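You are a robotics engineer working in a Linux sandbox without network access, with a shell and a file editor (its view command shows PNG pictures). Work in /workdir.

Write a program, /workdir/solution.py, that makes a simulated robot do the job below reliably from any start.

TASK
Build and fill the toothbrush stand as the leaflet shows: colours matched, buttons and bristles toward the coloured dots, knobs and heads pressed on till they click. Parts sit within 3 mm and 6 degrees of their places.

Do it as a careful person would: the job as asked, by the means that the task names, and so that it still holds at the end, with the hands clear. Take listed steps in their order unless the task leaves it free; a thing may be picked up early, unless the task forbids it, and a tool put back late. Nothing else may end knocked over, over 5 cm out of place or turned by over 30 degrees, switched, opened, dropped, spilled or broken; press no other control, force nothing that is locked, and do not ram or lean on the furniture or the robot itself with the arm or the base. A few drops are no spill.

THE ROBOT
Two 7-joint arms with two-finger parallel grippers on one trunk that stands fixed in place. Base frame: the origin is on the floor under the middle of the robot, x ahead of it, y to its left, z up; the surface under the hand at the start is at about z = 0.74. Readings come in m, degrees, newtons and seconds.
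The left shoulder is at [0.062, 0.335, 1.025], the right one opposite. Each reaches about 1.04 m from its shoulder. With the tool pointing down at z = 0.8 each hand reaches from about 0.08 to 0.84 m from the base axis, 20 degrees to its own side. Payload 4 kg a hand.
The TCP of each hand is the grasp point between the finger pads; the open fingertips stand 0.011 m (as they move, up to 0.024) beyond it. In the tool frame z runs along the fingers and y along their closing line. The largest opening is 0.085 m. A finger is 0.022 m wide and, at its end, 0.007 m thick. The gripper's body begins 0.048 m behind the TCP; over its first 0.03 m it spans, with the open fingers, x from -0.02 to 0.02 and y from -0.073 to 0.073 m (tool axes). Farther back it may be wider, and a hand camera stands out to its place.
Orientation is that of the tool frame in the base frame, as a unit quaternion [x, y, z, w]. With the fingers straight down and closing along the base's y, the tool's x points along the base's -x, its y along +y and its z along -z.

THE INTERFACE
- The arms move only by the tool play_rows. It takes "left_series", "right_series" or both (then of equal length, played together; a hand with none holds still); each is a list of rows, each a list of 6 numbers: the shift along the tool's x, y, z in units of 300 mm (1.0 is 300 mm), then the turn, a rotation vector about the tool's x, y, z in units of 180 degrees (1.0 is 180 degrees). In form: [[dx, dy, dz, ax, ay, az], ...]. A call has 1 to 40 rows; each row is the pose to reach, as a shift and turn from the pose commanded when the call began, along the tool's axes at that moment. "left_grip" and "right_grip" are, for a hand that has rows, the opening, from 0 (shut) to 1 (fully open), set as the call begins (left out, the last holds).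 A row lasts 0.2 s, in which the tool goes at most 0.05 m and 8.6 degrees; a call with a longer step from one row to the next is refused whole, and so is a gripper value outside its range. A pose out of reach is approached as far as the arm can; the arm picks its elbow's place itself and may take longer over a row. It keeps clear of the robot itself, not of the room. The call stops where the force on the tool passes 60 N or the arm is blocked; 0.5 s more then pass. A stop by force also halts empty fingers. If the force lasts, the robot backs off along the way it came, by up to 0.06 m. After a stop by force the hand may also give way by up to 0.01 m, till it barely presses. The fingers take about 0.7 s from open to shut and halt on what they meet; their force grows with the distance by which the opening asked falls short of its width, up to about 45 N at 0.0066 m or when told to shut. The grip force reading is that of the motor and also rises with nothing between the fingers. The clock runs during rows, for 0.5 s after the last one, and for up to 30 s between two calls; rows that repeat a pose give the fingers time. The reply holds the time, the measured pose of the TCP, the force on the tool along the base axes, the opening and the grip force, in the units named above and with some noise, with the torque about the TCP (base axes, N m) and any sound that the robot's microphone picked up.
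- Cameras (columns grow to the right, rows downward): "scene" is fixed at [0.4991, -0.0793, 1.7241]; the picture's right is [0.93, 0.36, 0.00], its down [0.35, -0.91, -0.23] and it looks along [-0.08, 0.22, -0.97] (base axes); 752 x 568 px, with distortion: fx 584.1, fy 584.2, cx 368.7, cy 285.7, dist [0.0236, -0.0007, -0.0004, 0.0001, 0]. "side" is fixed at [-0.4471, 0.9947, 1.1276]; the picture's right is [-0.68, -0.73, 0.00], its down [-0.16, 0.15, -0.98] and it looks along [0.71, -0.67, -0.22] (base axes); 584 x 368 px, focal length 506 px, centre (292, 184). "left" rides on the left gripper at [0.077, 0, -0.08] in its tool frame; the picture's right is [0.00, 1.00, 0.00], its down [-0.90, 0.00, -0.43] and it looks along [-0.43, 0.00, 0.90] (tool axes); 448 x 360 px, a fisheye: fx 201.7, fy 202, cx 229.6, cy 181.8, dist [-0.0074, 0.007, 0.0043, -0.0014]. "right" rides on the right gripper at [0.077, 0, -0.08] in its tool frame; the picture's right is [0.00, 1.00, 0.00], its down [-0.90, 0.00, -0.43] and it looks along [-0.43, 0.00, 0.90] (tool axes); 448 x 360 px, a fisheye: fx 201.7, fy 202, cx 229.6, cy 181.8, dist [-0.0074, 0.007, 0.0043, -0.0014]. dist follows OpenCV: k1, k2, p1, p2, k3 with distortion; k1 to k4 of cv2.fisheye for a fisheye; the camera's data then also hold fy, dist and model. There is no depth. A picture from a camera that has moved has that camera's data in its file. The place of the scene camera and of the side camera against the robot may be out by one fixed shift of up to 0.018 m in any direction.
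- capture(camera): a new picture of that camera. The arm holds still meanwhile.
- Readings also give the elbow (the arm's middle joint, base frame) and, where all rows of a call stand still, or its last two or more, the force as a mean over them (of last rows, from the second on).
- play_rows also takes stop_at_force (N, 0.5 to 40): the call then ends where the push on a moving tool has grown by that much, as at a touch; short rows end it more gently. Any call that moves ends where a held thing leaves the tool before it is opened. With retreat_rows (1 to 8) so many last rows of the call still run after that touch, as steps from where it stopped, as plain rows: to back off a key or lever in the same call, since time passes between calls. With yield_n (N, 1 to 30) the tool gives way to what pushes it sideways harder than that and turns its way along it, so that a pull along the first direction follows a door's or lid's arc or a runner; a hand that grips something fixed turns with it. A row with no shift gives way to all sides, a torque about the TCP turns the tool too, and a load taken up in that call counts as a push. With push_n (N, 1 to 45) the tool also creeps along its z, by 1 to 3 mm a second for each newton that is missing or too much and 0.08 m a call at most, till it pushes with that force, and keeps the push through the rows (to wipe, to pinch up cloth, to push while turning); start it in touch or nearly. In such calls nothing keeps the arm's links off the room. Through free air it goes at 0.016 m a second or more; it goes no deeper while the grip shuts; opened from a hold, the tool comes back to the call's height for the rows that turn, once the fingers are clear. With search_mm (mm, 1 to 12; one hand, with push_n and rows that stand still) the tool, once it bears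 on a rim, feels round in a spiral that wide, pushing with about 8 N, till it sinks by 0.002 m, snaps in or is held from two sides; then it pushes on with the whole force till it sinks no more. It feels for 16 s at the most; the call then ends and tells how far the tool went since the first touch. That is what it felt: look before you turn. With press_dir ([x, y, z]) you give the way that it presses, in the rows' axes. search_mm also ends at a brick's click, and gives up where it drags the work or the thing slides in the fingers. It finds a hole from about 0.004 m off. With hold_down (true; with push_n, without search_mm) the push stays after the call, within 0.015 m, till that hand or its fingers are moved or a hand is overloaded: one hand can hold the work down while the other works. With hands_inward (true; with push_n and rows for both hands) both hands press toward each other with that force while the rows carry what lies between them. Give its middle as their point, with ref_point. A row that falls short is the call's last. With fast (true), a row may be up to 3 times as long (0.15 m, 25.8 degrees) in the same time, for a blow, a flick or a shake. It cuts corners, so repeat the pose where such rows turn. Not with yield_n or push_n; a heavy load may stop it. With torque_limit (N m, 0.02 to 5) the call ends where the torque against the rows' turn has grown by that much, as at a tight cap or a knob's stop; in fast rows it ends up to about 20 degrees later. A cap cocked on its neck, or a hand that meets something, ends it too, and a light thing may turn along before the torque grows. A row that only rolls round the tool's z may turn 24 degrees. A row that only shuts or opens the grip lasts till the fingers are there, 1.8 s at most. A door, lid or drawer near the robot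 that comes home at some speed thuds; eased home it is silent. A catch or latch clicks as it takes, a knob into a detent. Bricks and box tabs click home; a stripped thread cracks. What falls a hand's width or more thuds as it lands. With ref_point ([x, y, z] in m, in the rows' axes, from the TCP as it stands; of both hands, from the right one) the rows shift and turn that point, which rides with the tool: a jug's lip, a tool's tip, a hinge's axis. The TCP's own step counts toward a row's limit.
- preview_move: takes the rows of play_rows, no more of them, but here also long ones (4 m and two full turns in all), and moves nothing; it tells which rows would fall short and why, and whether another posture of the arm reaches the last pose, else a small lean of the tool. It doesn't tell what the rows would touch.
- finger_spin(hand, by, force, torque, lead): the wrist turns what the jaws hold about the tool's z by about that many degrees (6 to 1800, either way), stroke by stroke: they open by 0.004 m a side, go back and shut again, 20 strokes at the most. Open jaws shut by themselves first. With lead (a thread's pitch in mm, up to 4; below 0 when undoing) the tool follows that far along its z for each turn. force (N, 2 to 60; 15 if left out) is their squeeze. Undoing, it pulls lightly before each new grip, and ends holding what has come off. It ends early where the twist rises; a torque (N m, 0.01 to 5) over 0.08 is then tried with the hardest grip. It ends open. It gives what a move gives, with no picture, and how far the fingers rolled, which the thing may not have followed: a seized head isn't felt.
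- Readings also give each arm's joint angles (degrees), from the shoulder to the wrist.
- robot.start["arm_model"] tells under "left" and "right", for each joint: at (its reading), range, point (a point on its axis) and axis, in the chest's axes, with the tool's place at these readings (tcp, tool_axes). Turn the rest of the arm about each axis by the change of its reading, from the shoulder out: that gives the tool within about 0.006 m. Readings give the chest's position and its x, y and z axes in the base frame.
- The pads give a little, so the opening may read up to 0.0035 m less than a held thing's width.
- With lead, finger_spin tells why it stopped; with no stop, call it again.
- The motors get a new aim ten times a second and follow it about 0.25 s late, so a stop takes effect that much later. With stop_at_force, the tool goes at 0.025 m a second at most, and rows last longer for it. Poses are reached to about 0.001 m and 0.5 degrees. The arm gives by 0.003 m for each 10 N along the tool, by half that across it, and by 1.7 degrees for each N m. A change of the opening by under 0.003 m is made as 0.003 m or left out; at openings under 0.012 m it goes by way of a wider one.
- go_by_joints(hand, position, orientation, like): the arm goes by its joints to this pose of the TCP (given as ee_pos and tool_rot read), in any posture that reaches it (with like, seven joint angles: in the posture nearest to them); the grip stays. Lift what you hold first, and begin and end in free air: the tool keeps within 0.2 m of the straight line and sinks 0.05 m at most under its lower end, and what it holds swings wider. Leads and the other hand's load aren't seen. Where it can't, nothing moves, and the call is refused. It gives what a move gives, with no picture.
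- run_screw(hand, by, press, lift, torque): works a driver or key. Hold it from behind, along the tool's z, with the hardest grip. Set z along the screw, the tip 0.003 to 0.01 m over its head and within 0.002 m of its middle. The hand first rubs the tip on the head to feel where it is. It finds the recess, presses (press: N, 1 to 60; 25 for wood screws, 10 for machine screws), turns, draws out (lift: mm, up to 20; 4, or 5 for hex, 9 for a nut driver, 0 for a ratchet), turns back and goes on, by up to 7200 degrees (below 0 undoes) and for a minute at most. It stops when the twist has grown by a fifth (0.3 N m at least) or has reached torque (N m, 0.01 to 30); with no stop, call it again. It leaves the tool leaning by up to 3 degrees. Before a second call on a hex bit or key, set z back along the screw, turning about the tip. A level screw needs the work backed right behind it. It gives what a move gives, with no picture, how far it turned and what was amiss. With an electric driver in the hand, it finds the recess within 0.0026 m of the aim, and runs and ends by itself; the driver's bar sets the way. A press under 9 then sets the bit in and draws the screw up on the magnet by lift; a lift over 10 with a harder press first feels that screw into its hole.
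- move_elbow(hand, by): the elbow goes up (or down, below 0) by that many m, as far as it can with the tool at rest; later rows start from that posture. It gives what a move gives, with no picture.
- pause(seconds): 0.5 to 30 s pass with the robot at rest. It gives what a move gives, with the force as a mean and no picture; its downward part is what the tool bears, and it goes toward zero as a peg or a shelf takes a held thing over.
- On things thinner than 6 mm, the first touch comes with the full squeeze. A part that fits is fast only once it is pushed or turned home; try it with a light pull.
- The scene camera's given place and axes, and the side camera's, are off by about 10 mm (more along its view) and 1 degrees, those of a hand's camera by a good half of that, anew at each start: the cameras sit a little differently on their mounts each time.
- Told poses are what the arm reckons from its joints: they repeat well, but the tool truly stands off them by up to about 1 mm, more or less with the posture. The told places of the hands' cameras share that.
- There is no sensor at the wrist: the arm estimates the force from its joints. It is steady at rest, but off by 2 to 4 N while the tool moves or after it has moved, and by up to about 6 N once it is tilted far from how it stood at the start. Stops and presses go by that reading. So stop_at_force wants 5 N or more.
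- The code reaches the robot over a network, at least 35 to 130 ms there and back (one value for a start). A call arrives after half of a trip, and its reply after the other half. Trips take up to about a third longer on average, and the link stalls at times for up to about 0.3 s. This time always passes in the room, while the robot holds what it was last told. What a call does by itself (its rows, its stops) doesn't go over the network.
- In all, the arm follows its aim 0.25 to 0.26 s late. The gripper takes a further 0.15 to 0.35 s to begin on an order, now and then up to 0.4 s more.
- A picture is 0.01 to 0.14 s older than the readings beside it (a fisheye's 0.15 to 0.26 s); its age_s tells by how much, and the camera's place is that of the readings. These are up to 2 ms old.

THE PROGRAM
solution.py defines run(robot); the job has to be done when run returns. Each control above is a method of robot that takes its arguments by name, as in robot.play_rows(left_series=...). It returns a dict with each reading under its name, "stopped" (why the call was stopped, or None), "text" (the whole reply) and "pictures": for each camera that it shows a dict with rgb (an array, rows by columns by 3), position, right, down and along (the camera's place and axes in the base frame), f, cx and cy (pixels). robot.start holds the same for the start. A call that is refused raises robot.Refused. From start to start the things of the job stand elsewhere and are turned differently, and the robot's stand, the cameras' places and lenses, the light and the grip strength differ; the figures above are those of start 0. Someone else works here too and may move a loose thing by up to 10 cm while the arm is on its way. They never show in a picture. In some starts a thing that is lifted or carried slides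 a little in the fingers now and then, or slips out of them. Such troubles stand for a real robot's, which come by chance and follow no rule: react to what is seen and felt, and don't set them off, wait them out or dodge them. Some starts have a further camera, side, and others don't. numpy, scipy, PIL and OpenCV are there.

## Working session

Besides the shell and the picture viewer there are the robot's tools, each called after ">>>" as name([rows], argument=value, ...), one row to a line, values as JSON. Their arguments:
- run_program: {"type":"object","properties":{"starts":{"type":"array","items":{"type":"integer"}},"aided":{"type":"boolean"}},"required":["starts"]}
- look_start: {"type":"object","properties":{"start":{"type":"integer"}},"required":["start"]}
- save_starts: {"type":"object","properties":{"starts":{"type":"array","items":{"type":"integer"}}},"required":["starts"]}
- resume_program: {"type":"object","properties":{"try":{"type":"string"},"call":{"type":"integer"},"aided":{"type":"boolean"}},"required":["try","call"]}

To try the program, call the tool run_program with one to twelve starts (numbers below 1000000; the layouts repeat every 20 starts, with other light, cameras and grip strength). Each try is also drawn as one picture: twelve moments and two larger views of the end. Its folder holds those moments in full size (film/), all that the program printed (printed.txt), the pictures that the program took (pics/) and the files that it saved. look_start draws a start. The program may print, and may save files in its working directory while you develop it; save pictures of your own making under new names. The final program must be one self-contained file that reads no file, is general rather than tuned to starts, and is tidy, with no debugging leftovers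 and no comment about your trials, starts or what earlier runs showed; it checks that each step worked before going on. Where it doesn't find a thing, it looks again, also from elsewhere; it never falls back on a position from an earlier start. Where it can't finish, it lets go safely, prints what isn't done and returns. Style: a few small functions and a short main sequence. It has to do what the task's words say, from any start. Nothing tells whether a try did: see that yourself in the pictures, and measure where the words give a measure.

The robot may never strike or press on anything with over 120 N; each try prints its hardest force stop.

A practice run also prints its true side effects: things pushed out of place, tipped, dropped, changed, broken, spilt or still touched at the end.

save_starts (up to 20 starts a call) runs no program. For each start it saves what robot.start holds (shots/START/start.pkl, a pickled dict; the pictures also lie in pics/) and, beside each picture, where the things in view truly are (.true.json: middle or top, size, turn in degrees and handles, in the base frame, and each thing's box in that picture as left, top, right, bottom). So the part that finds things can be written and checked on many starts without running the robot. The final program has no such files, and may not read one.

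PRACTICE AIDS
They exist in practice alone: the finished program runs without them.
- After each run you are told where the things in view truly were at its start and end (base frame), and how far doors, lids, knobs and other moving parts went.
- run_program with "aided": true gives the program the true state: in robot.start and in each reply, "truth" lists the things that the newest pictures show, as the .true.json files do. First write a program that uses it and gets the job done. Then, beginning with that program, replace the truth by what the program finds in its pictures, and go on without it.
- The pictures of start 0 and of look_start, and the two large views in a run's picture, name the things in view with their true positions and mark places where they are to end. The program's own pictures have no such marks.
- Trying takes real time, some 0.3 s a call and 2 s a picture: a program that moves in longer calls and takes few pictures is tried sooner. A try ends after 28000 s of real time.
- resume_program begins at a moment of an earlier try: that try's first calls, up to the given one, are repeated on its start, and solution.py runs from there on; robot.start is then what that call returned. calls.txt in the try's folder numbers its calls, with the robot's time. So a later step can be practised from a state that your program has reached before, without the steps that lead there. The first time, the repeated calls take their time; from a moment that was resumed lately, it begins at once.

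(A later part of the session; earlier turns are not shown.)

```bash
cd /workdir && cat src/c_base.py src/d_parts.py
```

```text
# ------------------------------------------------------------------ the base and the leaflet
# The base's frame, in mm: origin in the middle of its top, x toward the back, y along it.

BASE_HEIGHT = 0.018
STATIONS = (-78, -26, 26, 78)
POST_SITES = (128, -128)
FRONT_X, DOT_X, BACK_X = -30.6, 8, 36
FRONT_POCKETS = {"beaker": (85, 26.25), "timer": (-80, 15.9), "tube": (0, 15.1)}
BASE_TOP = grid([0, 0, 0], (66, 148), 10) * MM
DOTS = np.array([[DOT_X, y, 0, 0, 0, 0] for y in STATIONS])
BASE_MARKS = np.vstack([ring(5.6, 0.9, (DOT_X, y), count=16) for y in STATIONS]
                       + [ring(radius, 0, (FRONT_X, y)) for y, radius in FRONT_POCKETS.values()]
                       + [rectangle(66.5, 149, 0, 10) + [0.6, 0, 0, 0, 0, 0]]
                       + [ring(19.9, 0, (BACK_X, y)) for y in STATIONS])


def row_pose(dots):
    """A pose in the middle of a row of dots, with its y along them and toward the left."""
    along = np.linalg.svd(dots - dots.mean(0))[2][0]
    return upright(dots.mean(0), wrap(bearing(along) - 90, 180))


def dot_rows(view, middle, half, step):
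    """What may be the row of four dots in the wood, as one picture shows it; the likeliest first."""
    def misfit(row):
        dots = spots[row]
        ideal = apply(row_pose(dots), np.outer(STATIONS, [0, MM, 0]))
        return norm(dots - ideal, axis=1).max() + 0.012 * (1 - scores[row].min())

    spots = grid([*middle[:2], TABLE + BASE_HEIGHT], half, step)
    scores = rate([view], disc_probes("wood", 9, 0, 0, 6) + disc_probes("wood", 18, 2, 0, 6), spots)
    holes = sorted(peaks(spots, scores, 14, 0.02), key=lambda k: spots[k, 1])
    rows = sorted(map(list, itertools.combinations(holes, 4)), key=misfit)
    return [spots[row] for row in rows[:4] if misfit(row) < 0.013]


def base_in(view, middle):
    """The base's rough pose, where a picture shows its dots and its edges round that spot; else None."""
    for dots in dot_rows(view, middle, (0.25, 0.35), 0.003):
        base = row_pose(dots) @ upright([-DOT_X * MM, 0, 0])
        if fit_pose([view], lambda eye: BASE_MARKS, base, (3, 3, 4, 0.5, 0.5, 2))[1] > 0.5:
            return base
    return None


def read_stations(views, base):
    """Each colour's place along the base."""
    dots = apply(base, DOTS[:, :3] * MM)
    scores = {colour: rate(views, disc_probes(colour, 2, 9, 0), dots) for colour in COLOURS}
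    order = max(itertools.permutations(COLOURS), key=lambda order: sum(scores[c][k] for k, c in enumerate(order)))
    return dict(zip(order, STATIONS))


def calibrate(views, base):
    """Solve the camera's mount and the base's pose from several pictures of the bare base; None if they disagree."""
    def model(view, x, outline):
        view.remount(x[:6])
        return posed(outline, upright(x[6:9], x[9]))

    def misses(x):
        return np.ravel([view.project(model(view, x, DOTS)[0]) - pixels for view, pixels in seen])

    seen = [(view, view.project(dots)) for view in views for dots in dot_rows(view, spot_of(base), (0.07, 0.12), 0.001)[:1]]
    if len(seen) < 4:
        return None
    guess = np.r_[np.zeros(6), spot_of(base), yaw_of(base)]
    spread = np.array([0.005] * 3 + [0.6] * 3 + [0.01, 0.01, 0.005, 2])
    x = least_squares(lambda x: np.r_[misses(x), (x - guess) / spread], guess, loss="soft_l1", x_scale=spread).x
    x, support = fit_edges([view for view, _ in seen], lambda view, x: model(view, x, BASE_MARKS), x, spread)
    for view in views:
        view.remount(x[:6])
    return (x[:6], upright(x[6:9], x[9])) if support > 0.5 else None


def on_leaflet(share, y):
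    """The point of the leaning leaflet at that share of its height, in mm from the middle of its foot."""
    return 159 * share, y, 6 + 256 * share


def find_leaflet(views, base):
    """The pose of the leaflet's foot, or None where none stands behind the base."""
    probes = [("white", on_leaflet(0.05, y), (-16, y, 0)) for y in np.linspace(-190, 190, 6)]
    probes += [("white", on_leaflet(share, 198 * side), on_leaflet(share, 226 * side))
               for share in (0.1, 0.3, 0.5, 0.7) for side in (-1, 1)]
    spots = grid([*spot_of(base)[:2] + [0.27, 0], TABLE], (0.15, 0.35), 0.01)
    poses = best_poses(views, probes, spots, [upright(yaw=yaw) for yaw in range(-40, 41, 4)], False)
    edges = np.vstack([line(on_leaflet(0, -210), on_leaflet(0, 210), 16)]
                      + [line(on_leaflet(0, y), on_leaflet(0.7, y)) for y in (-210, 210)])
    return fit_pose(views, lambda eye: edges, poses[0], (8, 8, 1, 1, 2, 3), reaches=(6, 3))[0] if poses else None


# ------------------------------------------------------------------ the parts
# Each in its own frame, in mm: origin in the middle of its foot, z up, its face toward -x.
#
# steps: its bulk as (radius, height) pairs. rest, rack: the heights of its foot and of its rack at the start.
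# pinch, depth: the pads take it at that height, so far beyond the TCP. width: between the pads.
# grips: the hand's yaws that suit it. period: the turn after which it is as good as before.
# seat: the height of its foot over the base's top. lead: how far above the seat it first meets the stand.
# slack: so near to its seat it is surely on its way in.

Kind = namedtuple("Kind", "steps rest rack pinch depth width grips period seat lead slack")
ANY = range(-180, 180, 15)
KINDS = {
    "cup": Kind([(19, 22)], 0, 0, 17.5, 19, 38, ANY, 15, -10, 10, 3.5),
    "post": Kind([(14, 82), (6, 104)], 4, 14, 67, 9, 22, (-180, -90, 0, 90), 90, -10, 10, 3.5),
    "rail": Kind([(147, 10)], 0, 0, 7, 19, 44, (-90, 90), 180, 72, 22, 5),
    "knob": Kind([(13, 21)], 0, 0, 13, 18, 26, ANY, 15, 82, 12, 7),
    "handle": Kind([(13, 118), (11, 133), (8, 141), (2, 158)], 4, 26, 106, 16, 26, range(-40, 41, 10), 360, -5.5, 88, 5),
    "head": Kind([(10, 75)], 9, 8, 68, 4, 13.5, (0, 180), 360, 134.5, 18, 11),
    "beaker": Kind([(28, 72)], 0, 0, 70, 8, 55, ANY, 15, -10, 10, 3.5),
    "timer": Kind([(15, 80)], 0, 0, 74, -4, 30, ANY, 15, -10, 10, 3.5),
    "tube": Kind([(20, 110)], 0, 0, 105, -7, 35, (0, 180), 360, -10, 10, 3.5),
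}
TIGHT_GRIPS = {"handle": (-150, -120, -90, -65, 65, 90, 120, 150, 180), "head": (-90, 90)}  # for lack of room
LEANS = range(-40, 41, 8)
FALLEN_LEANS = [side * lean for lean in (20, 45, 50, 65, 85, 95, 115, 135, 158) for side in (-1, 1)] + [180]

# The cones that it is made of, the main one first: a colour (None for its own), and the radius and height at each end.
PROFILES = {
    "cup": [(None, 18.3, 0, 19, 22)],
    "post": [("wood", 11, 12, 11, 82), ("wood", 6, 84, 6, 104)],
    "rail": [("wood", 5, 0, 5, 10)],
    "knob": [("pale", 13, 0, 13, 19)],
    "handle": [(None, 12.7, 14, 11.7, 132), (None, 12.4, 0, 12.4, 7), ("pale", 10.6, 132, 8, 140), ("pale", 2.2, 145, 2.2, 157)],
    "head": [(None, 7, 0, 3.3, 50), ("pale", 6.5, 60, 6.5, 73)],
    "beaker": [("pale", 24.9, 0, 27.5, 72)],
    "timer": [("yellow", 14.8, 0, 14.8, 12), ("yellow", 14.8, 68, 14.8, 80)],
    "tube": [("teal", 13.6, 0, 13.6, 19), ("pale", 17, 65, 20.3, 110)],
}


class Part:
    def __init__(self, name, colour=None):
        self.name, self.colour, self.kind = name, colour, KINDS[name]
        self.length, self.opening = self.kind.steps[-1][1], (self.kind.width + (12 if self.kind.rack else 18)) * MM
        self.pose = self.site = self.hold = None  # hold: its pose in the frame of the hand that has it
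        self.placed, self.loose, self.tried = False, name in ("knob", "head"), []

    def __str__(self):
        return f"{self.colour} {self.name}" if self.colour else self.name

    def grip(self, yaw=0, lean=0, height=None):
        """The hand's pose in its frame when it takes it at that height. A head is thicker toward its bristles."""
        middle = np.array([-2.8 * (self.name == "head" and yaw % 180 == 90), 0, height or self.kind.pinch]) * MM
        return hand_pose([*middle, yaw, lean, 0]) @ upright([0, 0, -self.kind.depth * MM])

    def grips(self, fallen):
        """Its grips as (yaw, lean, height). Leaning past a right angle, the hand takes the foot; square to it, any spot."""
        if not fallen or self.name == "rail":
            return list(itertools.product((*self.kind.grips, *TIGHT_GRIPS.get(self.name, ())), LEANS, [self.kind.pinch]))
        ends = [(lean, self.kind.pinch if abs(lean) < 90 else self.length - self.kind.pinch) for lean in FALLEN_LEANS]
        sides = itertools.product((-110, -90, -70, 70, 90, 110), np.linspace(0.2, 0.8, self.length // 25 + 1) * self.length)
        return [(yaw, *grip) for grip in (*ends, *sides) for yaw in ANY]

    def bulk(self, pose=None):
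        """Points on its upper surface and round its foot."""
        pose = self.pose if pose is None else pose
        if self.name == "rail":
            return apply(pose, grid([0, 0, 10], (22, 145), 10) * MM)
        steps = [(self.kind.steps[0][0], 0), *self.kind.steps]
        return posed(np.vstack([ring(r * share, h, count=int(4 + r * share)) for r, h in steps for share in (0.4, 1)]), pose)[0]

    def probes(self):
        colour = self.colour
        return {
            "cup": rod_probes(colour, 14, 24, 3, 19) + end_probes(colour, 14, 24, 22) + end_probes(colour, -14, -24, 0),
            "post": rod_probes("wood", 5, 18, 62, 78) + rod_probes("wood", 0, 13, 100) + end_probes("wood", 0, 12, 102),
            "rail": ([("wood", (16 * side, y, 10), (30 * side, y, 10)) for y in (-135, -52, 52, 135) for side in (-1, 1)]
                     + [("wood", (x, 139 * side, 10), (x, 153 * side, 10)) for x in (-12, 12) for side in (-1, 1)]
                     + [("wood", (0, y + 26 * np.sign(y), 10), (0, y, 10)) for y in STATIONS]),
            "knob": disc_probes("white", 8, 19, 18) + disc_probes("white", 0, 19, 20, 4),
            "handle": (rod_probes(colour, 7, 18, 45, 65, 85, 105) + rod_probes("white", 5, 14, 137)
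                       + [(colour, (-12, y, 124), (0, y, 140)) for y in (-3, 3)]),
            "head": rod_probes(colour, 1, 10, 5, 14, 24) + end_probes(colour, -2, -11, 0) + rod_probes("white", 2, 14, 70),
            "beaker": disc_probes("white", 26, 32, 72, 10) + disc_probes("white", 26, 20, 72, 10),
            "timer": disc_probes("yellow", 10, 21, 80) + end_probes("yellow", -10, -20, 2),
            "tube": (rod_probes("teal", 8, 19, 8, 30) + end_probes("teal", -9, -19, 1) + rod_probes("white", 0, 27, 70, 95)
                     + [("red", (-13, y, 18), (-9, y, 60)) for y in (-4, 4)]),
        }[self.name]

    def likeness(self, view, poses):
        """How well the picture shows its colours at each of these poses."""
        return contrast(view, self.probes(), poses, self.name != "rail")[0]

    def body(self, eye):
        """The outline that does not depend on the way it faces."""
        return np.vstack({
            "cup": lambda: [ring(19, 22), ring(15.6, 22), arc(eye, 18.3, 0)],
            "post": lambda: [ring(4.6, 104, count=12), flanks(eye, (6, 88), (6, 102))],
            "rail": lambda: [ring(14, 10, (0, y), count=16) for y in STATIONS] + [rectangle(22, 145, 10, 10)],
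            "knob": lambda: [arc(eye, 13, 0), arc(eye, -11.3, 19, 10), flanks(eye, (13.2, 0), (13.2, 15))],
            "handle": lambda: [flanks(eye, (12.4, 40), (12.5, 80), (12.75, 105), (10.6, 132)), arc(eye, 10.6, 132),
                               arc(eye, -8, 140), flanks(eye, (2.2, 145), (2.2, 157)), arc(eye, -2.2, 157.3, 3)],
            "head": lambda: [flanks(eye, (6.8, 2), (6, 20), (3.4, 45)), arc(eye, 6.8, 0)],
            "beaker": lambda: [ring(27.5, 72), ring(24.3, 72), arc(eye, 24.9, 0), flanks(eye, (24.9, 0), (27, 60))],
            "timer": lambda: [ring(14.8, 80), arc(eye, 14.8, 68), arc(eye, 14.8, 12.5), arc(eye, 14.8, 0)],
            "tube": lambda: [arc(eye, 13.6, 0, 14), arc(eye, 13.6, 19), flanks(eye, (13.6, 0), (13.6, 16))],
        }[self.name]())

    def marks(self, eye):
        """The rest of the outline, as far as it is seen from eye: what tells the way it faces, and a held foot."""
        far = -np.sign(eye[0])
        rows = [np.empty((0, 6))]
        if self.name == "post":
            rows += [rectangle(10.5, 10.5, 82, 4)]
            for side in (upright(yaw=yaw) for yaw in range(0, 360, 90)):
                if apply(inv(side), eye)[0] > 14:
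                    edges = [line((10.5, y, 12), (10.5, y, 82), 5) for y in (-10.5, 10.5)]
                    edges += [line((10.5, y - 1, 12), (10.5, y + 1, 12), 2) for y in (-8.7, 8.7)]
                    edges += [line((7, -6, 0), (7, 6, 0), 6)] * (self.hold is not None)
                    rows += [np.vstack(edges) @ np.kron(np.eye(2), side[:3, :3].T)]
        if self.name == "handle" and abs(wrap(bearing(eye) - 180)) < 65:
            rows += [badge(-12.4, 113.5, 5.2, count=12)]
        if self.name == "handle" and self.hold is not None:
            rows += [arc(eye, 12.4, 6.5), arc(eye, 12.4, 13.8), flanks(eye, (12.3, 16), (12.4, 40))]
        if self.name == "head":
            rows += [badge(-11.3, 66.3, 6.5, 90 * -far, 150, 5), badge(4.3, 66.3, 6.5, 90 * far, 150, 5)]
            lean = unit(eye[1:] - [0, 66.3]) @ [[0, 6.5], [-6.5, 0]]
            rows += [line((-11.3, y, 66.3 + z), (4.3, y, 66.3 + z), 5) for y, z in (lean, -lean)]
        if self.name == "tube":
            rows += [line((1.4 * far, -22, 113), (1.4 * far, 22, 113), 12)]
            rows += [line((-1.4 * far, -20, 108.1), (-1.4 * far, 20, 108.1), 10)] * (self.hold is not None)
            rows += [line((0, 20.3 * side, 104), (0, 18.5 * side, 78), 4) for side in (-1, 1)]
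        return np.vstack(rows)

    def outline(self, eye):
        return np.vstack([self.body(eye), self.marks(eye)])

    def stance(self, tilt, heading=0):
        """Its pose when it rests with that tilt on a level surface, with the middle of its main cone over the origin."""
        _, radius, low, _, high = PROFILES[self.name][0]
        pose = rigid([0, 0, 0], Rotation.from_euler("ZY", [heading, tilt], degrees=True)) @ upright(-(low + high) / 2 * MM * UP)
        return raised(pose, -apply(pose, np.array([(radius, 0, 0), (radius, 0, self.length)]) * MM)[:, 2].min())

    def pivot(self, pose):
        """A level frame in its middle, with x along it if it lies."""
        return upright(apply(pose, self.length / 2 * MM * UP), bearing(pose[:3, 2 * (tilt_of(pose) == 90)]))

    def fallen_probes(self, tilt):
        """Wood may lie on wood, so edges count too."""
        if self.name == "rail":
            return self.probes() + [("edge", (x, y, 10), (0, y + 26 * np.sign(y), 10)) for y in STATIONS for x in (-22, -14, 14, 22)]
        if self.name == "post":
            return (rod_probes("wood", 7, 20, 25, 65) + rod_probes("wood", 2, 13, 97) + [("wood", (0, 0, 5), (0, 0, -10))]
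                    + [("edge", (-11, y, h), (-11, 0, h)) for y in (-11, 11) for h in (20, 38, 56, 74)]
                    + [("edge", (-11, y, end), (-11, y, h)) for y in (-5, 5) for end, h in ((12, 22), (82, 72))])
        probes = [("pink", (0, y, 19), (0, y, 61)) for y in (-3, 0, 3)] * (self.name == "timer")  # its sand
        for colour, r0, h0, r1, h1 in PROFILES[self.name]:
            colour = colour or self.colour
            if tilt == 180:
                return disc_probes(colour, 0.7 * r0, r0 + 6, 0) + disc_probes(colour, 9, 0, 0) * (self.name == "knob")
            for radius, height in np.linspace((r0, h0 + 3), (r1, h1 - 3), 2 + (h1 - h0) // 30):
                probes += rod_probes(colour, max(radius - 3, radius / 2), radius + 4, height)
            probes += [(colour, (0, 0, h0 + 4), (0, 0, h0 - 4 - r0 / 2)), (colour, (0, 0, h1 - 4), (0, 0, h1 + 4 + r1 / 2))]
        return probes

    def fallen_outline(self, eye):
        if self.name == "rail":
            return self.body(eye)
        rows = []
        if self.name == "post":
            faces = ((-11, -11, 11, 12, 82), (-8, -8, 8, 0, 12))
            rows += [line((x, y0, h), (x, y1, h), 4) for x, y0, y1, h0, h1 in faces for h in (h0, h1)[:1 + (h0 > 0)]]
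            rows += [line((x, y, h0), (x, y, h1), 2 + h0 // 2) for x, y0, y1, h0, h1 in faces for y in (y0, y1)]
        for _, r0, h0, r1, h1 in PROFILES[self.name][self.name == "post":]:
            if self.length < 30 and eye[2] < -np.hypot(*eye[:2]):
                return np.vstack([ring(r0, h0), arc(eye, r1, h1)] + [ring(6, 0)] * (self.name == "knob"))
            profile = [(13, 0), (13, 16), (10.5, 20.5)] if self.name == "knob" else np.linspace((r0, h0), (r1, h1), 2 + (h1 - h0) // 30)
            rows += [arc(eye, *profile[0], 5), arc(eye, *profile[-1], 5), flanks(eye, *profile)]
        return np.vstack(rows)


def face(views, part, pose):
    """The pose turned to where the part's marks best fit the pictures."""
    turns = [pose @ upright(yaw=yaw) for yaw in range(0, part.kind.period, 4)]
    if part.name == "handle":
        button = [(part.colour, plain, (-12.4, 0, 113.5)) for plain in ((-11.2, 0, 125), (-12.5, 0, 94))]
        signs = [sum(contrast(view, button, turned[None])[0][0] - 0.2 for view in views
                     if abs(wrap(bearing(spot_of(pose) - view.eye) - yaw_of(turned))) < 60) for turned in turns]
        merits = sum(np.roll(signs, k) * (1 - abs(k) / 10) for k in range(-5, 6))
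    else:
        merits = [sum(agreement(view, part.marks(apply(inv(turned), view.eye) / MM), turned[None])[0] for view in views)
                  for turned in turns]
    pose = turns[np.argmax(merits)]
    if part.name == "tube":
        view = max(views, key=lambda v: abs(unit(apply(inv(pose), v.eye))[0]) / norm(v.eye - spot_of(pose)))
        if (apply(inv(pose), view.eye)[0] < 0) != shows_label(view, pose):
            pose = pose @ upright(yaw=180)
    return pose


def shows_label(view, pose):
    """Whether the side of the tube that is toward the camera bears print."""
    side = np.sign(apply(inv(pose), view.eye)[0])
    patch = np.array([[(side * (110 - h) / 6, y, h) for y in range(-9, 10)] for h in range(64, 92, 2)]) * MM
    light = sample(view.rgb[..., 0], view.project(apply(pose, patch))).mean(1)
    return np.ptp(light - np.linspace(light[0], light[-1], len(light))) > 0.12 * light.max()


def standing(views, part, spots, believed=None, rise=0.1):
    """Where the part may stand at these spots, or about rise mm higher or lower, as (merit, pose) pairs."""
    stances = [STANDING]
    if part.name == "rail":
        spots = spots[rate(views, disc_probes("wood", 6, 45, 10), spots) > 0.15]
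        stances = [upright(yaw=yaw) for yaw in range(-90, 90, 3)]
    for guess in best_poses(views, part.probes(), spots, stances, part.name != "rail") + ([] if believed is None else [believed]):
        scores = [part.likeness(view, guess[None])[0] for view in views]
        best = [views[k] for k in np.argsort(scores)[-3:]]
        pose, support = fit_pose(best, part.body, guess, (3, 3, rise, 0.05, 0.05, 3 if part.name == "rail" else 0.01))
        for _ in range(2 * (part.name in ("post", "handle", "head", "tube"))):
            pose, support = fit_pose(best, part.outline, face(best, part, pose), (2, 2, rise, 0.05, 0.05, 5))
        if support > 0.55 and max(scores) > 0.1:
            yield support + 0.5 * np.mean(np.sort(scores)[-3:]) - 10 * abs(pose[2, 3] - guess[2, 3]), pose


def fallen_guesses(views, part, spots):
    """Rough poses in which the part may lie, lean or stand upside down at these spots."""
    colour, radius, low, _, high = PROFILES[part.name][0]
    choices = [(90, range(first, first + 90, 5)) for first in range(0, 360, 90)]
    choices += [(180, [0])] if part.length < 30 else [(25, range(0, 360, 20)), (50, range(0, 360, 12))]
    for tilt, headings in [(0, range(-90, 90, 3))] if part.name == "rail" else choices:
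        height = apply(part.stance(tilt), (low + high) / 2 * MM * UP)[2] / MM
        blob = disc_probes(colour or part.colour, 0, 90 if colour == "wood" else radius + 12, height)
        probes, stances = part.fallen_probes(tilt), [part.stance(tilt, heading) for heading in headings]
        rests = np.vstack([spots, spots + 0.018 * UP]) if 0 < tilt < 90 else spots
        for guess in best_poses(views, probes, rests[rate(views, blob, rests) > 0.2], stances, colour != "wood"):
            for steps in np.outer([1, 0.4], range(-2, 3)):
                poses, _ = variants(guess, part.pivot(guess), 5 * steps, 3 * steps, 6 * steps, [0] if tilt == 90 else 5 * steps,
                                    12 * steps, 3 * steps if tilt in (0, 90) else [0])
                guess = poses[rate(views, probes, ORIGIN, poses, colour != "wood").argmax()]
            yield guess


def fallen(views, part, guesses):
    """Those of the guesses that the pictures bear out, as (merit, pose) pairs. In doubt a knob lies and the others stand."""
    for guess in guesses:
        free = 4 if len(views) > 1 else 0.3
        pose, support = fit_pose(views, part.fallen_outline, guess, (3, 3, free, 0.05 if lies(guess) else free, free, 4), part.pivot(guess))
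        score = rate(views, part.fallen_probes(tilt_of(guess)), ORIGIN, pose, part.name not in ("post", "rail"))[0]
        if support > 0.5 and score > 0.35:
            yield support + 0.5 * score + (0.1 if part.name == "knob" else -0.05), pose


def likeliest(choices):
    return max(choices, key=lambda choice: choice[0], default=(0, None))[1]
```

```bash
cd /workdir && cat src/e_arm.py
```

```text
# ------------------------------------------------------------------ the arms
# An aim is the TCP's place and its yaw, lean and roll from pointing straight down.

DOWN = Rotation.from_quat([0, 1, 0, 0])
PARK_JOINTS = [-12.5, 2, 0, 94.5, 0, 83.5, 122.5]
JOINT_GIVE = np.array([1.13e-3, 1.13e-3, 1.13e-3, 1.7e-3, 0, 0, 0])  # rad for each N m
UPPER_ARM, FOREARM, WRIST_BEND = 0.421, 0.315, 115
SPANS = (0.245, 0.728)  # from the shoulder to the wrist
ERROR_MOST = np.array([0.008, 0.008, 0.008, 1, 1, 1])
LOOSE_TOP, HIGH = TABLE + 0.115, TABLE + 0.32


def hand_pose(aim):
    return rigid(aim[:3], Rotation.from_euler("ZYX", aim[3:], degrees=True) * DOWN)


def wrist_of(hand):
    return spot_of(hand) - 0.309 * hand[:3, 2]


def headroom(spots, tops, hang, reach=0.1):
    """For each spot the TCP's height at which the hand, and what hangs from it, clear everything."""
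    away = np.maximum(norm(spots[:, None, :2] - tops[:, :2], axis=2) - reach, 0)
    return np.maximum((tops[:, 2] - 2 * away).max(1), LOOSE_TOP) + 0.015 + hang


def clearance(hand, opening, points):
    """The least distance between the hand's bulk and the points."""
    x0, x1, _, y1, z0, z1 = hand_boxes(opening).T
    x, y, z = apply(inv(hand), points).T[..., None] / MM
    outside = np.maximum([np.maximum(x0 - x, x - x1), abs(y) - y1, np.maximum(z0 - z, z - z1)], 0)
    return norm(outside, axis=0).min(initial=100) * MM


class Arm:
    def __init__(self, robot, side):
        self.robot, self.side, self.sign = robot, side, 1 if side == "left" else -1
        self.shoulder = np.array([0.06, 0.33 * self.sign, 1.025])
        self.home = np.array([0.38, 0.4 * self.sign, 1.1, 70 * self.sign, 0, 0])
        self.reply, self.aim, self.calls = robot.start, self.home, 0
        self.aim = self.aim_for(self.pose())
        self.mount, self.gains, self.clicked, self.border = np.zeros(6), None, False, np.inf

    def reading(self, name):
        return self.reply[f"{self.side}_{name}"]

    def pose(self):
        return rigid(self.reading("ee_pos"), Rotation.from_quat(self.reading("tool_rot")))

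    def holds(self):
        return self.reading("width") > 0.006 and self.reading("grasp_force") > 4

    def aim_for(self, hand):
        """The aim for a pose, with the yaw that lies within the wrist's range."""
        angles = (Rotation.from_matrix(hand[:3, :3]) * DOWN).as_euler("ZYX", degrees=True)
        middle = 0.9 * (bearing(wrist_of(hand) - self.shoulder) + 180 * self.sign) + 0.1 * self.aim[3]
        return np.r_[spot_of(hand), middle + wrap(angles[0] - middle), angles[1:]]

    def leeway(self, hand):
        """About how far the hand can go from this pose: toward the shoulder, away from it and to the arm's own side.

        The wrist has to stay bent inward from the forearm's line, or the elbow swings out.
        """
        wrist = wrist_of(hand) - self.shoulder
        span, out = norm(wrist), unit(wrist * [1, 1, 0])
        slope = np.arcsin(wrist[2] / span) - np.arccos(np.clip((span ** 2 + FOREARM ** 2 - UPPER_ARM ** 2) / (2 * span * FOREARM), -1, 1))
        along, inward = np.array([[np.cos(slope), np.sin(slope)], [np.sin(slope), -np.cos(slope)]]) @ [out, UP] @ hand[:3, 2]
        return (min(span - SPANS[0], norm(wrist[:2]) - 0.15, 0.17 * (inward - 0.15)),
                min(SPANS[1] - span, 0.003 * (WRIST_BEND - np.degrees(np.arccos(along)))), self.border - self.sign * wrist_of(hand)[1])

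    def within_reach(self, aim):
        """The aim, shifted and turned as far as it takes for the arm to get there with ease."""
        aim = np.array(aim, float)
        for _ in range(3):
            away = (wrist_of(hand_pose(aim)) - self.shoulder)[:2]
            outward, inward, across = np.maximum(0.015 - np.array(self.leeway(hand_pose(aim))), 0)
            aim[:2] += unit(away) * (outward - inward) - [0, self.sign * across]
            aim[3] = np.clip(aim[3], *(bearing(away) + 180 * self.sign + np.array([-165, 165])))
        return aim

    def error(self):
        error = self.aim_for(self.pose()) - self.aim
        return np.r_[error[:3], wrap(error[3:])]

    def order(self, control, **arguments):
        try:
            return getattr(self.robot, control)(**arguments)
        except self.robot.Refused as refusal:
            raise Trouble(f"{control} is refused: {refusal}") from refusal

    def play(self, waypoints, opening=None, **options):
        """Go through the waypoints. Rows count from the commanded pose, so its estimate is kept up to date."""
        aims = []
        for a, b in zip([self.aim, *waypoints], waypoints):
            count = int(max(norm(b[:3] - a[:3]) / 0.04, norm(b[3:] - a[3:]) / 7.5)) + 1
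            aims += list(np.linspace(a, b, count + 1)[1:])
        if opening is not None:
            options[f"{self.side}_grip"] = min(1.0, opening / 0.085)
        for chunk in chunks(aims, 22):
            steps = [inv(hand_pose(self.aim)) @ hand_pose(aim) for aim in chunk]
            rows = [[*spot_of(step) / 0.3, *Rotation.from_matrix(step[:3, :3]).as_rotvec() / np.pi] for step in steps]
            self.reply, self.aim = self.order("play_rows", **{f"{self.side}_series": rows}, **options), chunk[-1]
            self.clicked |= "snap" in self.reply["text"]
            if self.reply["stopped"] or "out of reach" in self.reply["text"]:
                self.aim, self.calls = self.aim + self.error(), 1
                if "left the tool" in self.reply["text"] and opening is None:
                    raise Trouble("it slipped out of the fingers")
                return
            if not options:
                self.calls += 1
                self.aim = self.aim + max(0.15, 1 / self.calls) * np.clip(self.error(), -ERROR_MOST, ERROR_MOST)

    def go(self, *waypoints):
        """Move through free air."""
        self.play(waypoints)
        if self.reply["stopped"] or norm(spot_of(self.pose()) - waypoints[-1][:3]) > 0.008:
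            raise Trouble(f"the {self.side} hand did not arrive: {self.reply['stopped'] or 'out of reach'}")

    def travel(self, hand, tops, hang=0.026, reach=0.1):
        """Go up, over everything on the way, and down to the pose; the way bends to stay within reach."""
        start, end = self.aim, self.aim_for(hand)
        reach += np.interp(max(abs(start[4]), abs(end[4])), [25, 45], [0, 0.07])
        path = np.linspace(start, end, int(max(norm(end[:2] - start[:2]) / 0.035, abs(end[3] - start[3]) / 30)) + 2)
        for _ in range(5):
            path = np.array([path[0], *map(self.within_reach, path[1:-1]), path[-1]])
            heights = np.maximum(headroom(path, tops, hang, reach), path[:, 2])
            path[:, 2] = np.minimum(np.maximum.accumulate(heights), np.maximum.accumulate(heights[::-1])[::-1])
        self.go(*path, end)

    def rise(self, height):
        self.play([np.r_[self.aim[:2], max(self.aim[2], height), self.aim[3:]]])

    def feel(self, hand, step=0.005):
        """Go slowly toward the pose until something is touched; returns by how much the hand stays above it."""
        end = self.aim_for(hand)
        self.play(np.linspace(self.aim, end, int(norm(end[:3] - self.aim[:3]) / step) + 2)[1:], stop_at_force=7)
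        return self.pose()[2, 3] - hand[2, 3]

    def grip(self, opening):
        self.play([self.aim], opening)

    def give(self):
        """How the TCP shifts and turns for each newton that pushes it up."""
        model = self.robot.start["arm_model"][self.side]
        frame, axes, points = np.eye(4), [], []
        for axis, point, angle in zip(model["axis"], model["point"], np.subtract(self.reading("joint angles"), model["at"])):
            axes.append(frame[:3, :3] @ axis)
            points.append(apply(frame, np.array(point)))
            frame = frame @ nudged(np.eye(4), np.r_[0, 0, 0, np.multiply(axis, angle)], upright(point))
        jacobian = np.hstack([np.cross(axes, apply(frame, np.array(model["tcp"])) - points), axes]).T
        give = (jacobian * JOINT_GIVE) @ jacobian[2] + [0, 0, 0.3e-3, 0, 0, 0]
        return np.r_[give[:3], np.degrees(give[3:])]

    def press(self, most):
        """Press straight down, harder and harder, until something clicks. The aim leans against the arm's give."""
        start, give = self.pose(), self.give()
        for force in [*range(10, most + 1, 5), 0]:
            if force == 0 or not self.clicked:
                hand = raised(start, self.pose()[2, 3] - start[2, 3])
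                self.play([self.aim_for(nudged(hand, -give * force, upright(spot_of(hand))))], stop_at_force=40)

    def park(self):
        """Rise, go to the arm's own side and straighten its posture."""
        self.rise(HIGH)
        orientation = Rotation.from_matrix(hand_pose(self.home)[:3, :3]).as_quat()
        self.reply = self.order("go_by_joints", hand=self.side, position=list(self.home[:3]),
                                orientation=list(orientation), like=PARK_JOINTS)
        self.aim, self.calls = self.home, 3

    def look(self):
        self.reply = self.robot.pause(seconds=0.5)
        picture = self.robot.capture(camera=self.side)["pictures"][self.side]
        if self.gains is None:
            self.gains = white_balance(picture)
        return View(picture, self.mount, self.gains, self.pose(), self.reading("width"))

    def look_from(self, x, y, z, yaw=0, lean=0):
        """Take a picture from there; the yaw counts toward the arm's own side and grows if the wrist needs it."""
        least = self.sign * bearing([x, y] - self.shoulder[:2]) + 20
        self.play([np.array([x, y, z, self.sign * max(yaw, least), lean, 0])])
        return self.look()

    def strain(self, hand, opening, points, height):
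        """How awkward a pose and the rise from it to that height are; infinite where they cannot be done."""
        x, y, _ = wrist_of(hand)
        others = self.sign * hand[1, 3] + 0.24, self.sign * y + 0.3, x - 0.1, np.hypot(x, y) - 0.22  # other arm and trunk
        room = min(*self.leeway(hand), *self.leeway(raised(hand, height - hand[2, 3])), *others)
        gap = clearance(hand, opening, points) if room > 0 else 0
        if gap < 0.001:
            return np.inf
        twist = abs(wrap(yaw_of(hand) + 180 - bearing(wrist_of(hand) - self.shoulder)))
        least = np.interp(hand[2, 2], [-0.85, -0.7], [20, 80])
        return 0.02 / min(room + 0.003, 0.08) + 0.02 / min(gap, 0.02) + max(0, least - twist) / 5 + 8 * abs(hand[2, 1])
```

```bash
cd /workdir && cat src/f_bench.py
```

```text
# ------------------------------------------------------------------ the bench

# Places to look from: the first on the table, the others from the base and toward the arm's own side.
FIRST_LOOKS = ((0.45, 0.05), (0.4, 0.22), (0.56, 0.22))
CLOSE_LOOKS = ((0.01, 0, 0.96, 0, -5), (0.05, -0.06, 0.875, 0, -10), (0.04, 0.06, 0.875, 15, 0),
               (0.03, 0.05, 0.875, 70, 0), (-0.01, 0.03, 0.875, 130, 0), (0.02, 0, 0.875, 10, -25), (0, 0, 1.06, 0, -10))
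WIDE_LOOKS = ((0.1, 0.1, 1.08, 0, -10), (-0.05, 0.2, 1.08, 0, 0), (-0.05, 0.38, 1.08, 0, 0), (0.11, 0.35, 1.08, 0, -5))
OTHER_LOOKS = ((-0.1, 0.03, 1.06, 90, 0), (-0.08, 0.3, 1.06, 120, 0), (0.1, 0.48, 1.06, 90, 0), (0.12, 0.2, 1.08, 70, 0))
SEARCH_ORDER = ("handle", "head", "rail", "post", "cup", "beaker", "timer", "tube", "knob")

WORK_AREA = (0.3, 0.62)  # half its depth and half its width, round the base
SIGHT = np.linspace([0.077, 0, -0.08], [0.02, 0, -0.007], 10)  # from the camera toward the pads

Plan = namedtuple("Plan", "arm yaw lean grip turn")


class Bench:
    """What is known of the things on the table, and the arms that work there."""

    def __init__(self, robot):
        self.arms = [Arm(robot, side) for side in ("left", "right")]
        self.parts = [Part(name, colour) for name in KINDS for colour in
                      (COLOURS if name in ("cup", "handle", "head") else [None] * (2 if name in ("post", "knob") else 1))]
        self.active, self.base, self.stations = self.arms[0], None, None
        self.leaflet, self.racks = [], []

    def named(self, *names):
        return [part for part in self.parts if part.name in names]

    def table(self):
        return self.base[2, 3] - BASE_HEIGHT

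    def call(self, arm):
        """Make room for this arm, or straighten its posture where its elbow has swung aside."""
        if self.active is not arm or abs(arm.reading("joint angles")[2]) > 45:
            self.active.park()
        self.active = arm

    def tops(self, but=None, racks=True):
        """Points on all that stands on the table."""
        parts = [part.bulk() for part in self.parts if part is not but and part.pose is not None]
        return np.vstack([apply(self.base, BASE_TOP), *self.leaflet, *parts, *self.racks * racks])

    def hover(self, arm, hand, least=TABLE):
        """Stand safely above a pose."""
        tops, aim = self.tops(), arm.aim_for(hand)
        aim[2] = max(headroom(aim[None], tops, 0.03)[0], least)
        arm.travel(hand_pose(arm.within_reach(aim)), tops)

    def tour(self, arm, looks):
        self.call(arm)
        arm.rise(HIGH)
        arm.grip(0.085)
        x, y, _ = spot_of(self.base)
        return [arm.look_from(x + dx, y + arm.sign * dy, *rest) for dx, dy, *rest in looks]

    def find_base(self, arm):
        """Find the base by its dots; returns its rough pose."""
        self.call(arm)
        arm.rise(HIGH)
        for x, y in FIRST_LOOKS:
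            base = base_in(arm.look_from(x, arm.sign * y, 1.08, 0, -5), [x, arm.sign * y])
            if base is not None:
                return base
        raise Trouble("the base is not found")

    def measure_base(self, arm):
        """Measure the base from close by, and with it this arm's camera."""
        for _ in range(3):
            self.base = self.find_base(arm)
            views = self.tour(arm, CLOSE_LOOKS)
            measured = calibrate(views, self.base)
            if measured is not None:
                arm.mount, self.base = measured
                arm.border = arm.sign * self.base[1, 3] + WORK_AREA[1]
                self.stations = read_stations(views, self.base)
                return
        raise Trouble("the base does not match its pictures")

    def follow_base(self, view, held=(), guess=None):
        """Measure anew where the stand is; returns whether the picture shows it there."""
        placed = [part for part in self.parts if part.placed]
        marks = BASE_MARKS[view.shows(view.project(posed(BASE_MARKS, self.base)[0]), [*held, *(p.bulk() for p in placed)]) > 0]
        for rail in (part for part in placed if part.name == "rail"):
            points, tangents = posed(rail.body(None), inv(self.base) @ rail.pose)
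            marks = np.vstack([marks, np.hstack([points / MM, tangents])])
        base, support = fit_pose([view], lambda eye: marks, self.base if guess is None else guess,
                                 (1.5, 1.5, 0.1, 0.02, 0.02, 0.3), reaches=(4, 2, 1.5))
        if support > 0.45:
            for part in placed:
                part.pose = base @ inv(self.base) @ part.pose
            self.base = base
        return support > 0.45

    def free_spots(self, part, middle, half, racks=False):
        """Where the part may be on the free table round a spot; in its rack too, unless racks count as in the way."""
        spots = grid([*middle[:2], self.table() + part.kind.rest * MM * (not racks)], half, 0.004)
        room = cKDTree(self.tops(part, racks)[:, :2]).query(spots[:, :2])[0]
        return spots[room > np.clip(0.7 * part.kind.steps[0][0], 8, 14) * MM]

    def search(self, part, views, middle, half):
        """Look round a spot for a lost part. It may stand, lie or lean on the table or on any wood, but is not sunk in them."""
        def nearby(*groups):
            spots = np.vstack([group + shift for group in groups for shift in grid([0, 0, 0], 0.0025, 0.005)])
            return spots[(abs(spots[:, :2] - middle[:2]) < half).all(1)]

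        def sunk(pose):
            core = apply(pose, np.outer(np.linspace(0.15, 0.85, 6), part.length * MM * UP))
            x, y, z = (wood[:, None] - core).T
            return tilt_of(pose) < 180 and (core[:, 2].min() < TABLE or ((np.hypot(x, y) < 0.004) & (z > 0.002) & (z < 0.04)).any())

        others = [other for other in self.parts if other is not part and other.pose is not None]
        for view in views:
            view.free = view.free_of([other.bulk() for other in others if other.length > 30 or other.colour == (part.colour or "")])
        wood = nearby(apply(self.base, BASE_TOP), *self.racks, *(other.bulk() for other in others if other.name == "rail"))
        stands = np.vstack([self.free_spots(part, middle, half), wood, nearby(*(spot_of(self.goal(p)) for p in self.parts))])
        rests = np.vstack([self.free_spots(part, middle, half, True), wood]) + 0.004 * UP
        down = [choice for choice in fallen(views, part, fallen_guesses(views, part, rests)) if not sunk(choice[1])]
        return likeliest([*standing(views, part, stands, rise=4), *down])

    def look_round(self, part, spot):
        """Look for a lost part from three sides of a spot, and then from closer by."""
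        views = []
        for height, away, half, yaws in ((HIGH, 0.11, 0.2, (70, 180, 290)), (TABLE + 0.2, 0.05, 0.11, (260, 150, 50))):
            arm = max(self.arms, key=lambda arm: arm.sign * spot[1] + 0.2 * (arm is self.active))
            self.call(arm)
            arm.rise(HIGH)
            arm.grip(0.085)
            for yaw in bearing(spot - arm.shoulder) + arm.sign * np.array(yaws):
                x, y, _ = apply(upright(spot, yaw), np.array([-away, 0, 0]))
                self.hover(arm, hand_pose([x, y, 0, yaw, 0, 0]), height)
                views.append(arm.look())
            part.pose = self.search(part, views, spot, half)
            spot = spot if part.pose is None else spot_of(part.pivot(part.pose))
        self.call(arm)

    def seek(self, part):
        """Look over the whole table for a lost part, and then closely at what may be it."""
        for looks in (WIDE_LOOKS, OTHER_LOOKS):
            for arm in sorted(self.arms, key=lambda arm: arm is not self.active):
                guess = self.search(part, self.tour(arm, looks), spot_of(self.base) + [0.06, 0, 0], WORK_AREA)
                if guess is not None:
                    self.look_round(part, spot_of(part.pivot(guess)))
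                if part.pose is not None:
                    return
        raise Lost("it is not found")

    def survey(self):
        """Find the base, the leaflet and the parts, and give each part its site."""
        for arm in self.arms:
            arm.park()
        views = []
        for arm in self.arms:
            self.measure_base(arm)
            views += self.tour(arm, WIDE_LOOKS)
        leaflet = find_leaflet(views, self.base)
        if leaflet is not None:
            sheet = [on_leaflet(share, y) for share in np.linspace(0, 1, 21) for y in range(-210, 211, 12)]
            self.leaflet = [apply(leaflet, np.array(sheet) * MM)]
        for part in sorted(self.parts, key=lambda part: SEARCH_ORDER.index(part.name)):
            part.pose = likeliest(standing(views, part, self.free_spots(part, spot_of(self.base) + [0.06, 0, 0], WORK_AREA)))
        for part in self.parts:
            part.site = (BACK_X, self.stations.get(part.colour, 0))
            if part.name in FRONT_POCKETS:
                part.site = (FRONT_X, FRONT_POCKETS[part.name][0])
        for name in ("post", "knob"):
            pair = sorted(self.named(name), key=lambda part: 0 if part.pose is None else -part.pose[1, 3])
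            for part, y in zip(pair, POST_SITES):
                part.site = (BACK_X, y)
        for part in (part for part in self.parts if part.pose is None):
            with suppress(Lost):
                self.seek(part)
        self.racks = [grid(spot_of(part.pose) + (part.kind.rack - part.kind.rest) * MM * UP, (0.02, 0.024), 0.01)
                      for part in self.parts if part.kind.rack and part.pose is not None]

    def goal(self, part):
        return self.base @ upright(np.array([*part.site, part.kind.seat]) * MM)

    def hands(self, part, pose, fallen):
        """For each grip that can be had, the pose of the hand; it points down and keeps its fingertips off what is under them."""
        half, tops, hands = part.opening / MM / 2 + 4, self.tops(part), {}
        lowest = np.array([(101, 0, -78), *itertools.product((-11, 0, 11), (-half, half), [23])]) * MM
        for grip in part.grips(fallen):
            hand = pose @ part.grip(*grip)
            if hand[2, 2] < -0.63 and abs(hand[2, 1]) < (0.3 if lies(pose) else 0.45):
                points = apply(hand, lowest)
                under = norm(points[:, None, :2] - tops[:, :2], axis=2) < (0.009 if tilt_of(pose) else 0)
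                lift = max(0, *(np.where(under, tops[:, 2], self.table()).max(1) + 0.002 - points[:, 2]))
                tips = points[1:, 2].reshape(3, 2).min(0).mean() + lift
                if lift < 0.003 or tilt_of(pose) and tips < apply(pose, grip[2] * MM * UP)[2] + 0.002:
                    hands[grip] = raised(hand, lift)
        return hands

    def strains(self, part, pose, hands, opening, watch=False):
        """For each arm and each of these hands, how awkward it is to be at the part in that pose and, if asked, to watch it."""
        tops, ground, middle = self.tops(part), pose[2, 3] * (not tilt_of(pose)), apply(pose, part.kind.pinch * MM * UP)
        height = headroom(middle[None], tops, (part.kind.pinch + part.kind.depth) * MM if opening else 0.03)[0]
        away = norm(tops[:, :2] - middle[:2], axis=1)
        near = tops[(away > 0.008) & (away < 0.17 + np.maximum(tops[:, 2] - middle[2], 0))]
        columns = np.vstack([near - drop * UP for drop in np.arange(0, 0.25, 0.012)])
        columns = columns[columns[:, 2] > max(ground + 0.012 if ground > TABLE + 0.006 else TABLE, middle[2] - 0.04)]
        screen = cKDTree(columns)
        return {(arm, *angles): arm.strain(hand, opening, columns, height)
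                + 2 * (watch and screen.query(apply(hand, SIGHT))[0].min() < 0.012)
                for arm in self.arms for angles, hand in hands.items()}

    def plan(self, part, source, spare=None):
        """The easiest way for one hand to take the part to its place, or to a spare one; or None. New ways come first."""
        fallen, goal = tilt_of(source) > 0, self.goal(part) if spare is None else spare
        if fallen and spare is None:
            return None
        hands, ends = self.hands(part, source, fallen), self.hands(part, goal, fallen)
        picks, puts = self.strains(part, source, hands, part.opening, True), self.strains(part, goal, ends, part.opening)
        plans = [(cost + puts[arm, end, lean, height] + (not fallen) * ((lean / 22) ** 2 + 6 * (yaw not in part.kind.grips))
                  + abs(wrap(end - yaw)) / 900 + 0.2 * (arm is not self.active) + fallen * abs(height - part.length / 2) / 60
                  + sum(1 / (1 + abs(wrap(yaw - old.yaw)) / 40 + abs(lean - old.lean) / 12) for old in part.tried if old.arm is arm),
                  Plan(arm, yaw, lean, inv(source) @ hands[yaw, lean, height], end - yaw))
                 for (arm, yaw, lean, height), cost in picks.items() if cost < np.inf for end, *same in ends
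                 if same == [lean, height] and (fallen or (end - yaw) % part.kind.period == 0) and puts[arm, end, lean, height] < np.inf]
        return min(plans, key=lambda plan: plan[0], default=(0, None))[1]

    def spare_place(self, part):
        """A free place on the table from which the part gets on, more upright if it has fallen and can be turned; or None."""
        spots = grid([0.44, 0, self.table()], (0.12, 0.44), 0.04)
        others, tilt = cKDTree(self.tops(part)[:, :2]), tilt_of(part.pose)
        spots = spots[peaks(spots, others.query(spots[:, :2])[0], 8, 0.1)]
        stances = [(0, 0)] * (tilt < 180) + [(90, heading) for heading in (230, 50, 270, 90, 180, 0)] * (tilt > 0) + [(180, 0)] * (tilt > 90)
        for (tilt, heading), spot in itertools.product(stances, spots):
            place = upright(spot) @ part.stance(tilt, heading * np.sign(spot[1]))
            onward = upright(spot) if tilt else None
            if (others.query(part.bulk(place)[:, :2])[0].min() > 0.035 and norm(spot - part.bulk().mean(0)) > 0.06
                    and (tilt_of(part.pose) == 180 or self.plan(part, place, onward)) and self.plan(part, part.pose, place)):
                return place
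        return None

    def free_pushes(self, part):
        """The pushes that bring the part farther from everything else and no nearer to the table's edges, the best first."""
        def gaps(push):
            return others.query((part.bulk() + push)[:, :2])[0]

        def outside(push):
            return norm(np.maximum(abs(part.bulk().mean(0) + push - [0.51, 0, 0])[:2] - (0.2, 0.5), 0))

        others, lying = cKDTree(self.tops(part)[:, :2]), tilt_of(part.pose) == 90
        ways = [upright(yaw=bearing(part.pose[:3, 2]) + yaw)[:3, 0] for yaw in range(0, 360, 90 if lying else 30)]
        pushes = [length * way for way in ways for length in (0.03, 0.06, 0.1, 0.15)]
        pushes = [push for push in pushes if gaps(push).min() > gaps(0).min() + 0.005 and outside(push) <= outside(0)
                  and all((gaps(share * push) < 0.006).sum() <= (gaps(0) < 0.006).sum() + 2 for share in np.linspace(0, 1, 8))]
        return sorted(pushes, key=lambda push: 0.1 * norm(push) - min(gaps(push).min(), 0.06))

    def way_out(self, part):
        """The arm, the hand's pose and the push by which shut fingertips bring the part into the open; or None."""
        tops, bulk = self.tops(part), part.bulk()
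        for push, aside, gap in itertools.product(self.free_pushes(part)[:8], (0, 0.007, -0.007), (0.016, 0.008)):
            tip = bulk.mean(0) - unit(push) * (np.ptp(bulk @ unit(push)) / 2 + gap) + aside * np.cross(unit(push), UP)
            tip[2] = tops[norm(tops[:, :2] - tip[:2], axis=1) < 0.013, 2].max(initial=TABLE) + 0.003
            hands = {(yaw, lean): hand_pose([*tip + 2e-4 * abs(lean) * UP, yaw, lean, 0]) @ upright(-0.024 * UP)
                     for yaw in ANY[::2] for lean in LEANS[1::2] if tip[2] < bulk[:, 2].max() - 0.003}
            starts = self.strains(part, part.pose, hands, 0)
            ends = self.strains(part, upright(push) @ part.pose, {key: upright(push) @ hand for key, hand in hands.items()}, 0)
            costs = {key: starts[key] + ends[key] + (key[2] / 22) ** 2 for key in starts}
            if min(costs.values(), default=np.inf) < np.inf:
                arm, yaw, lean = min(costs, key=costs.get)
                return arm, hands[yaw, lean], push
        return None
```

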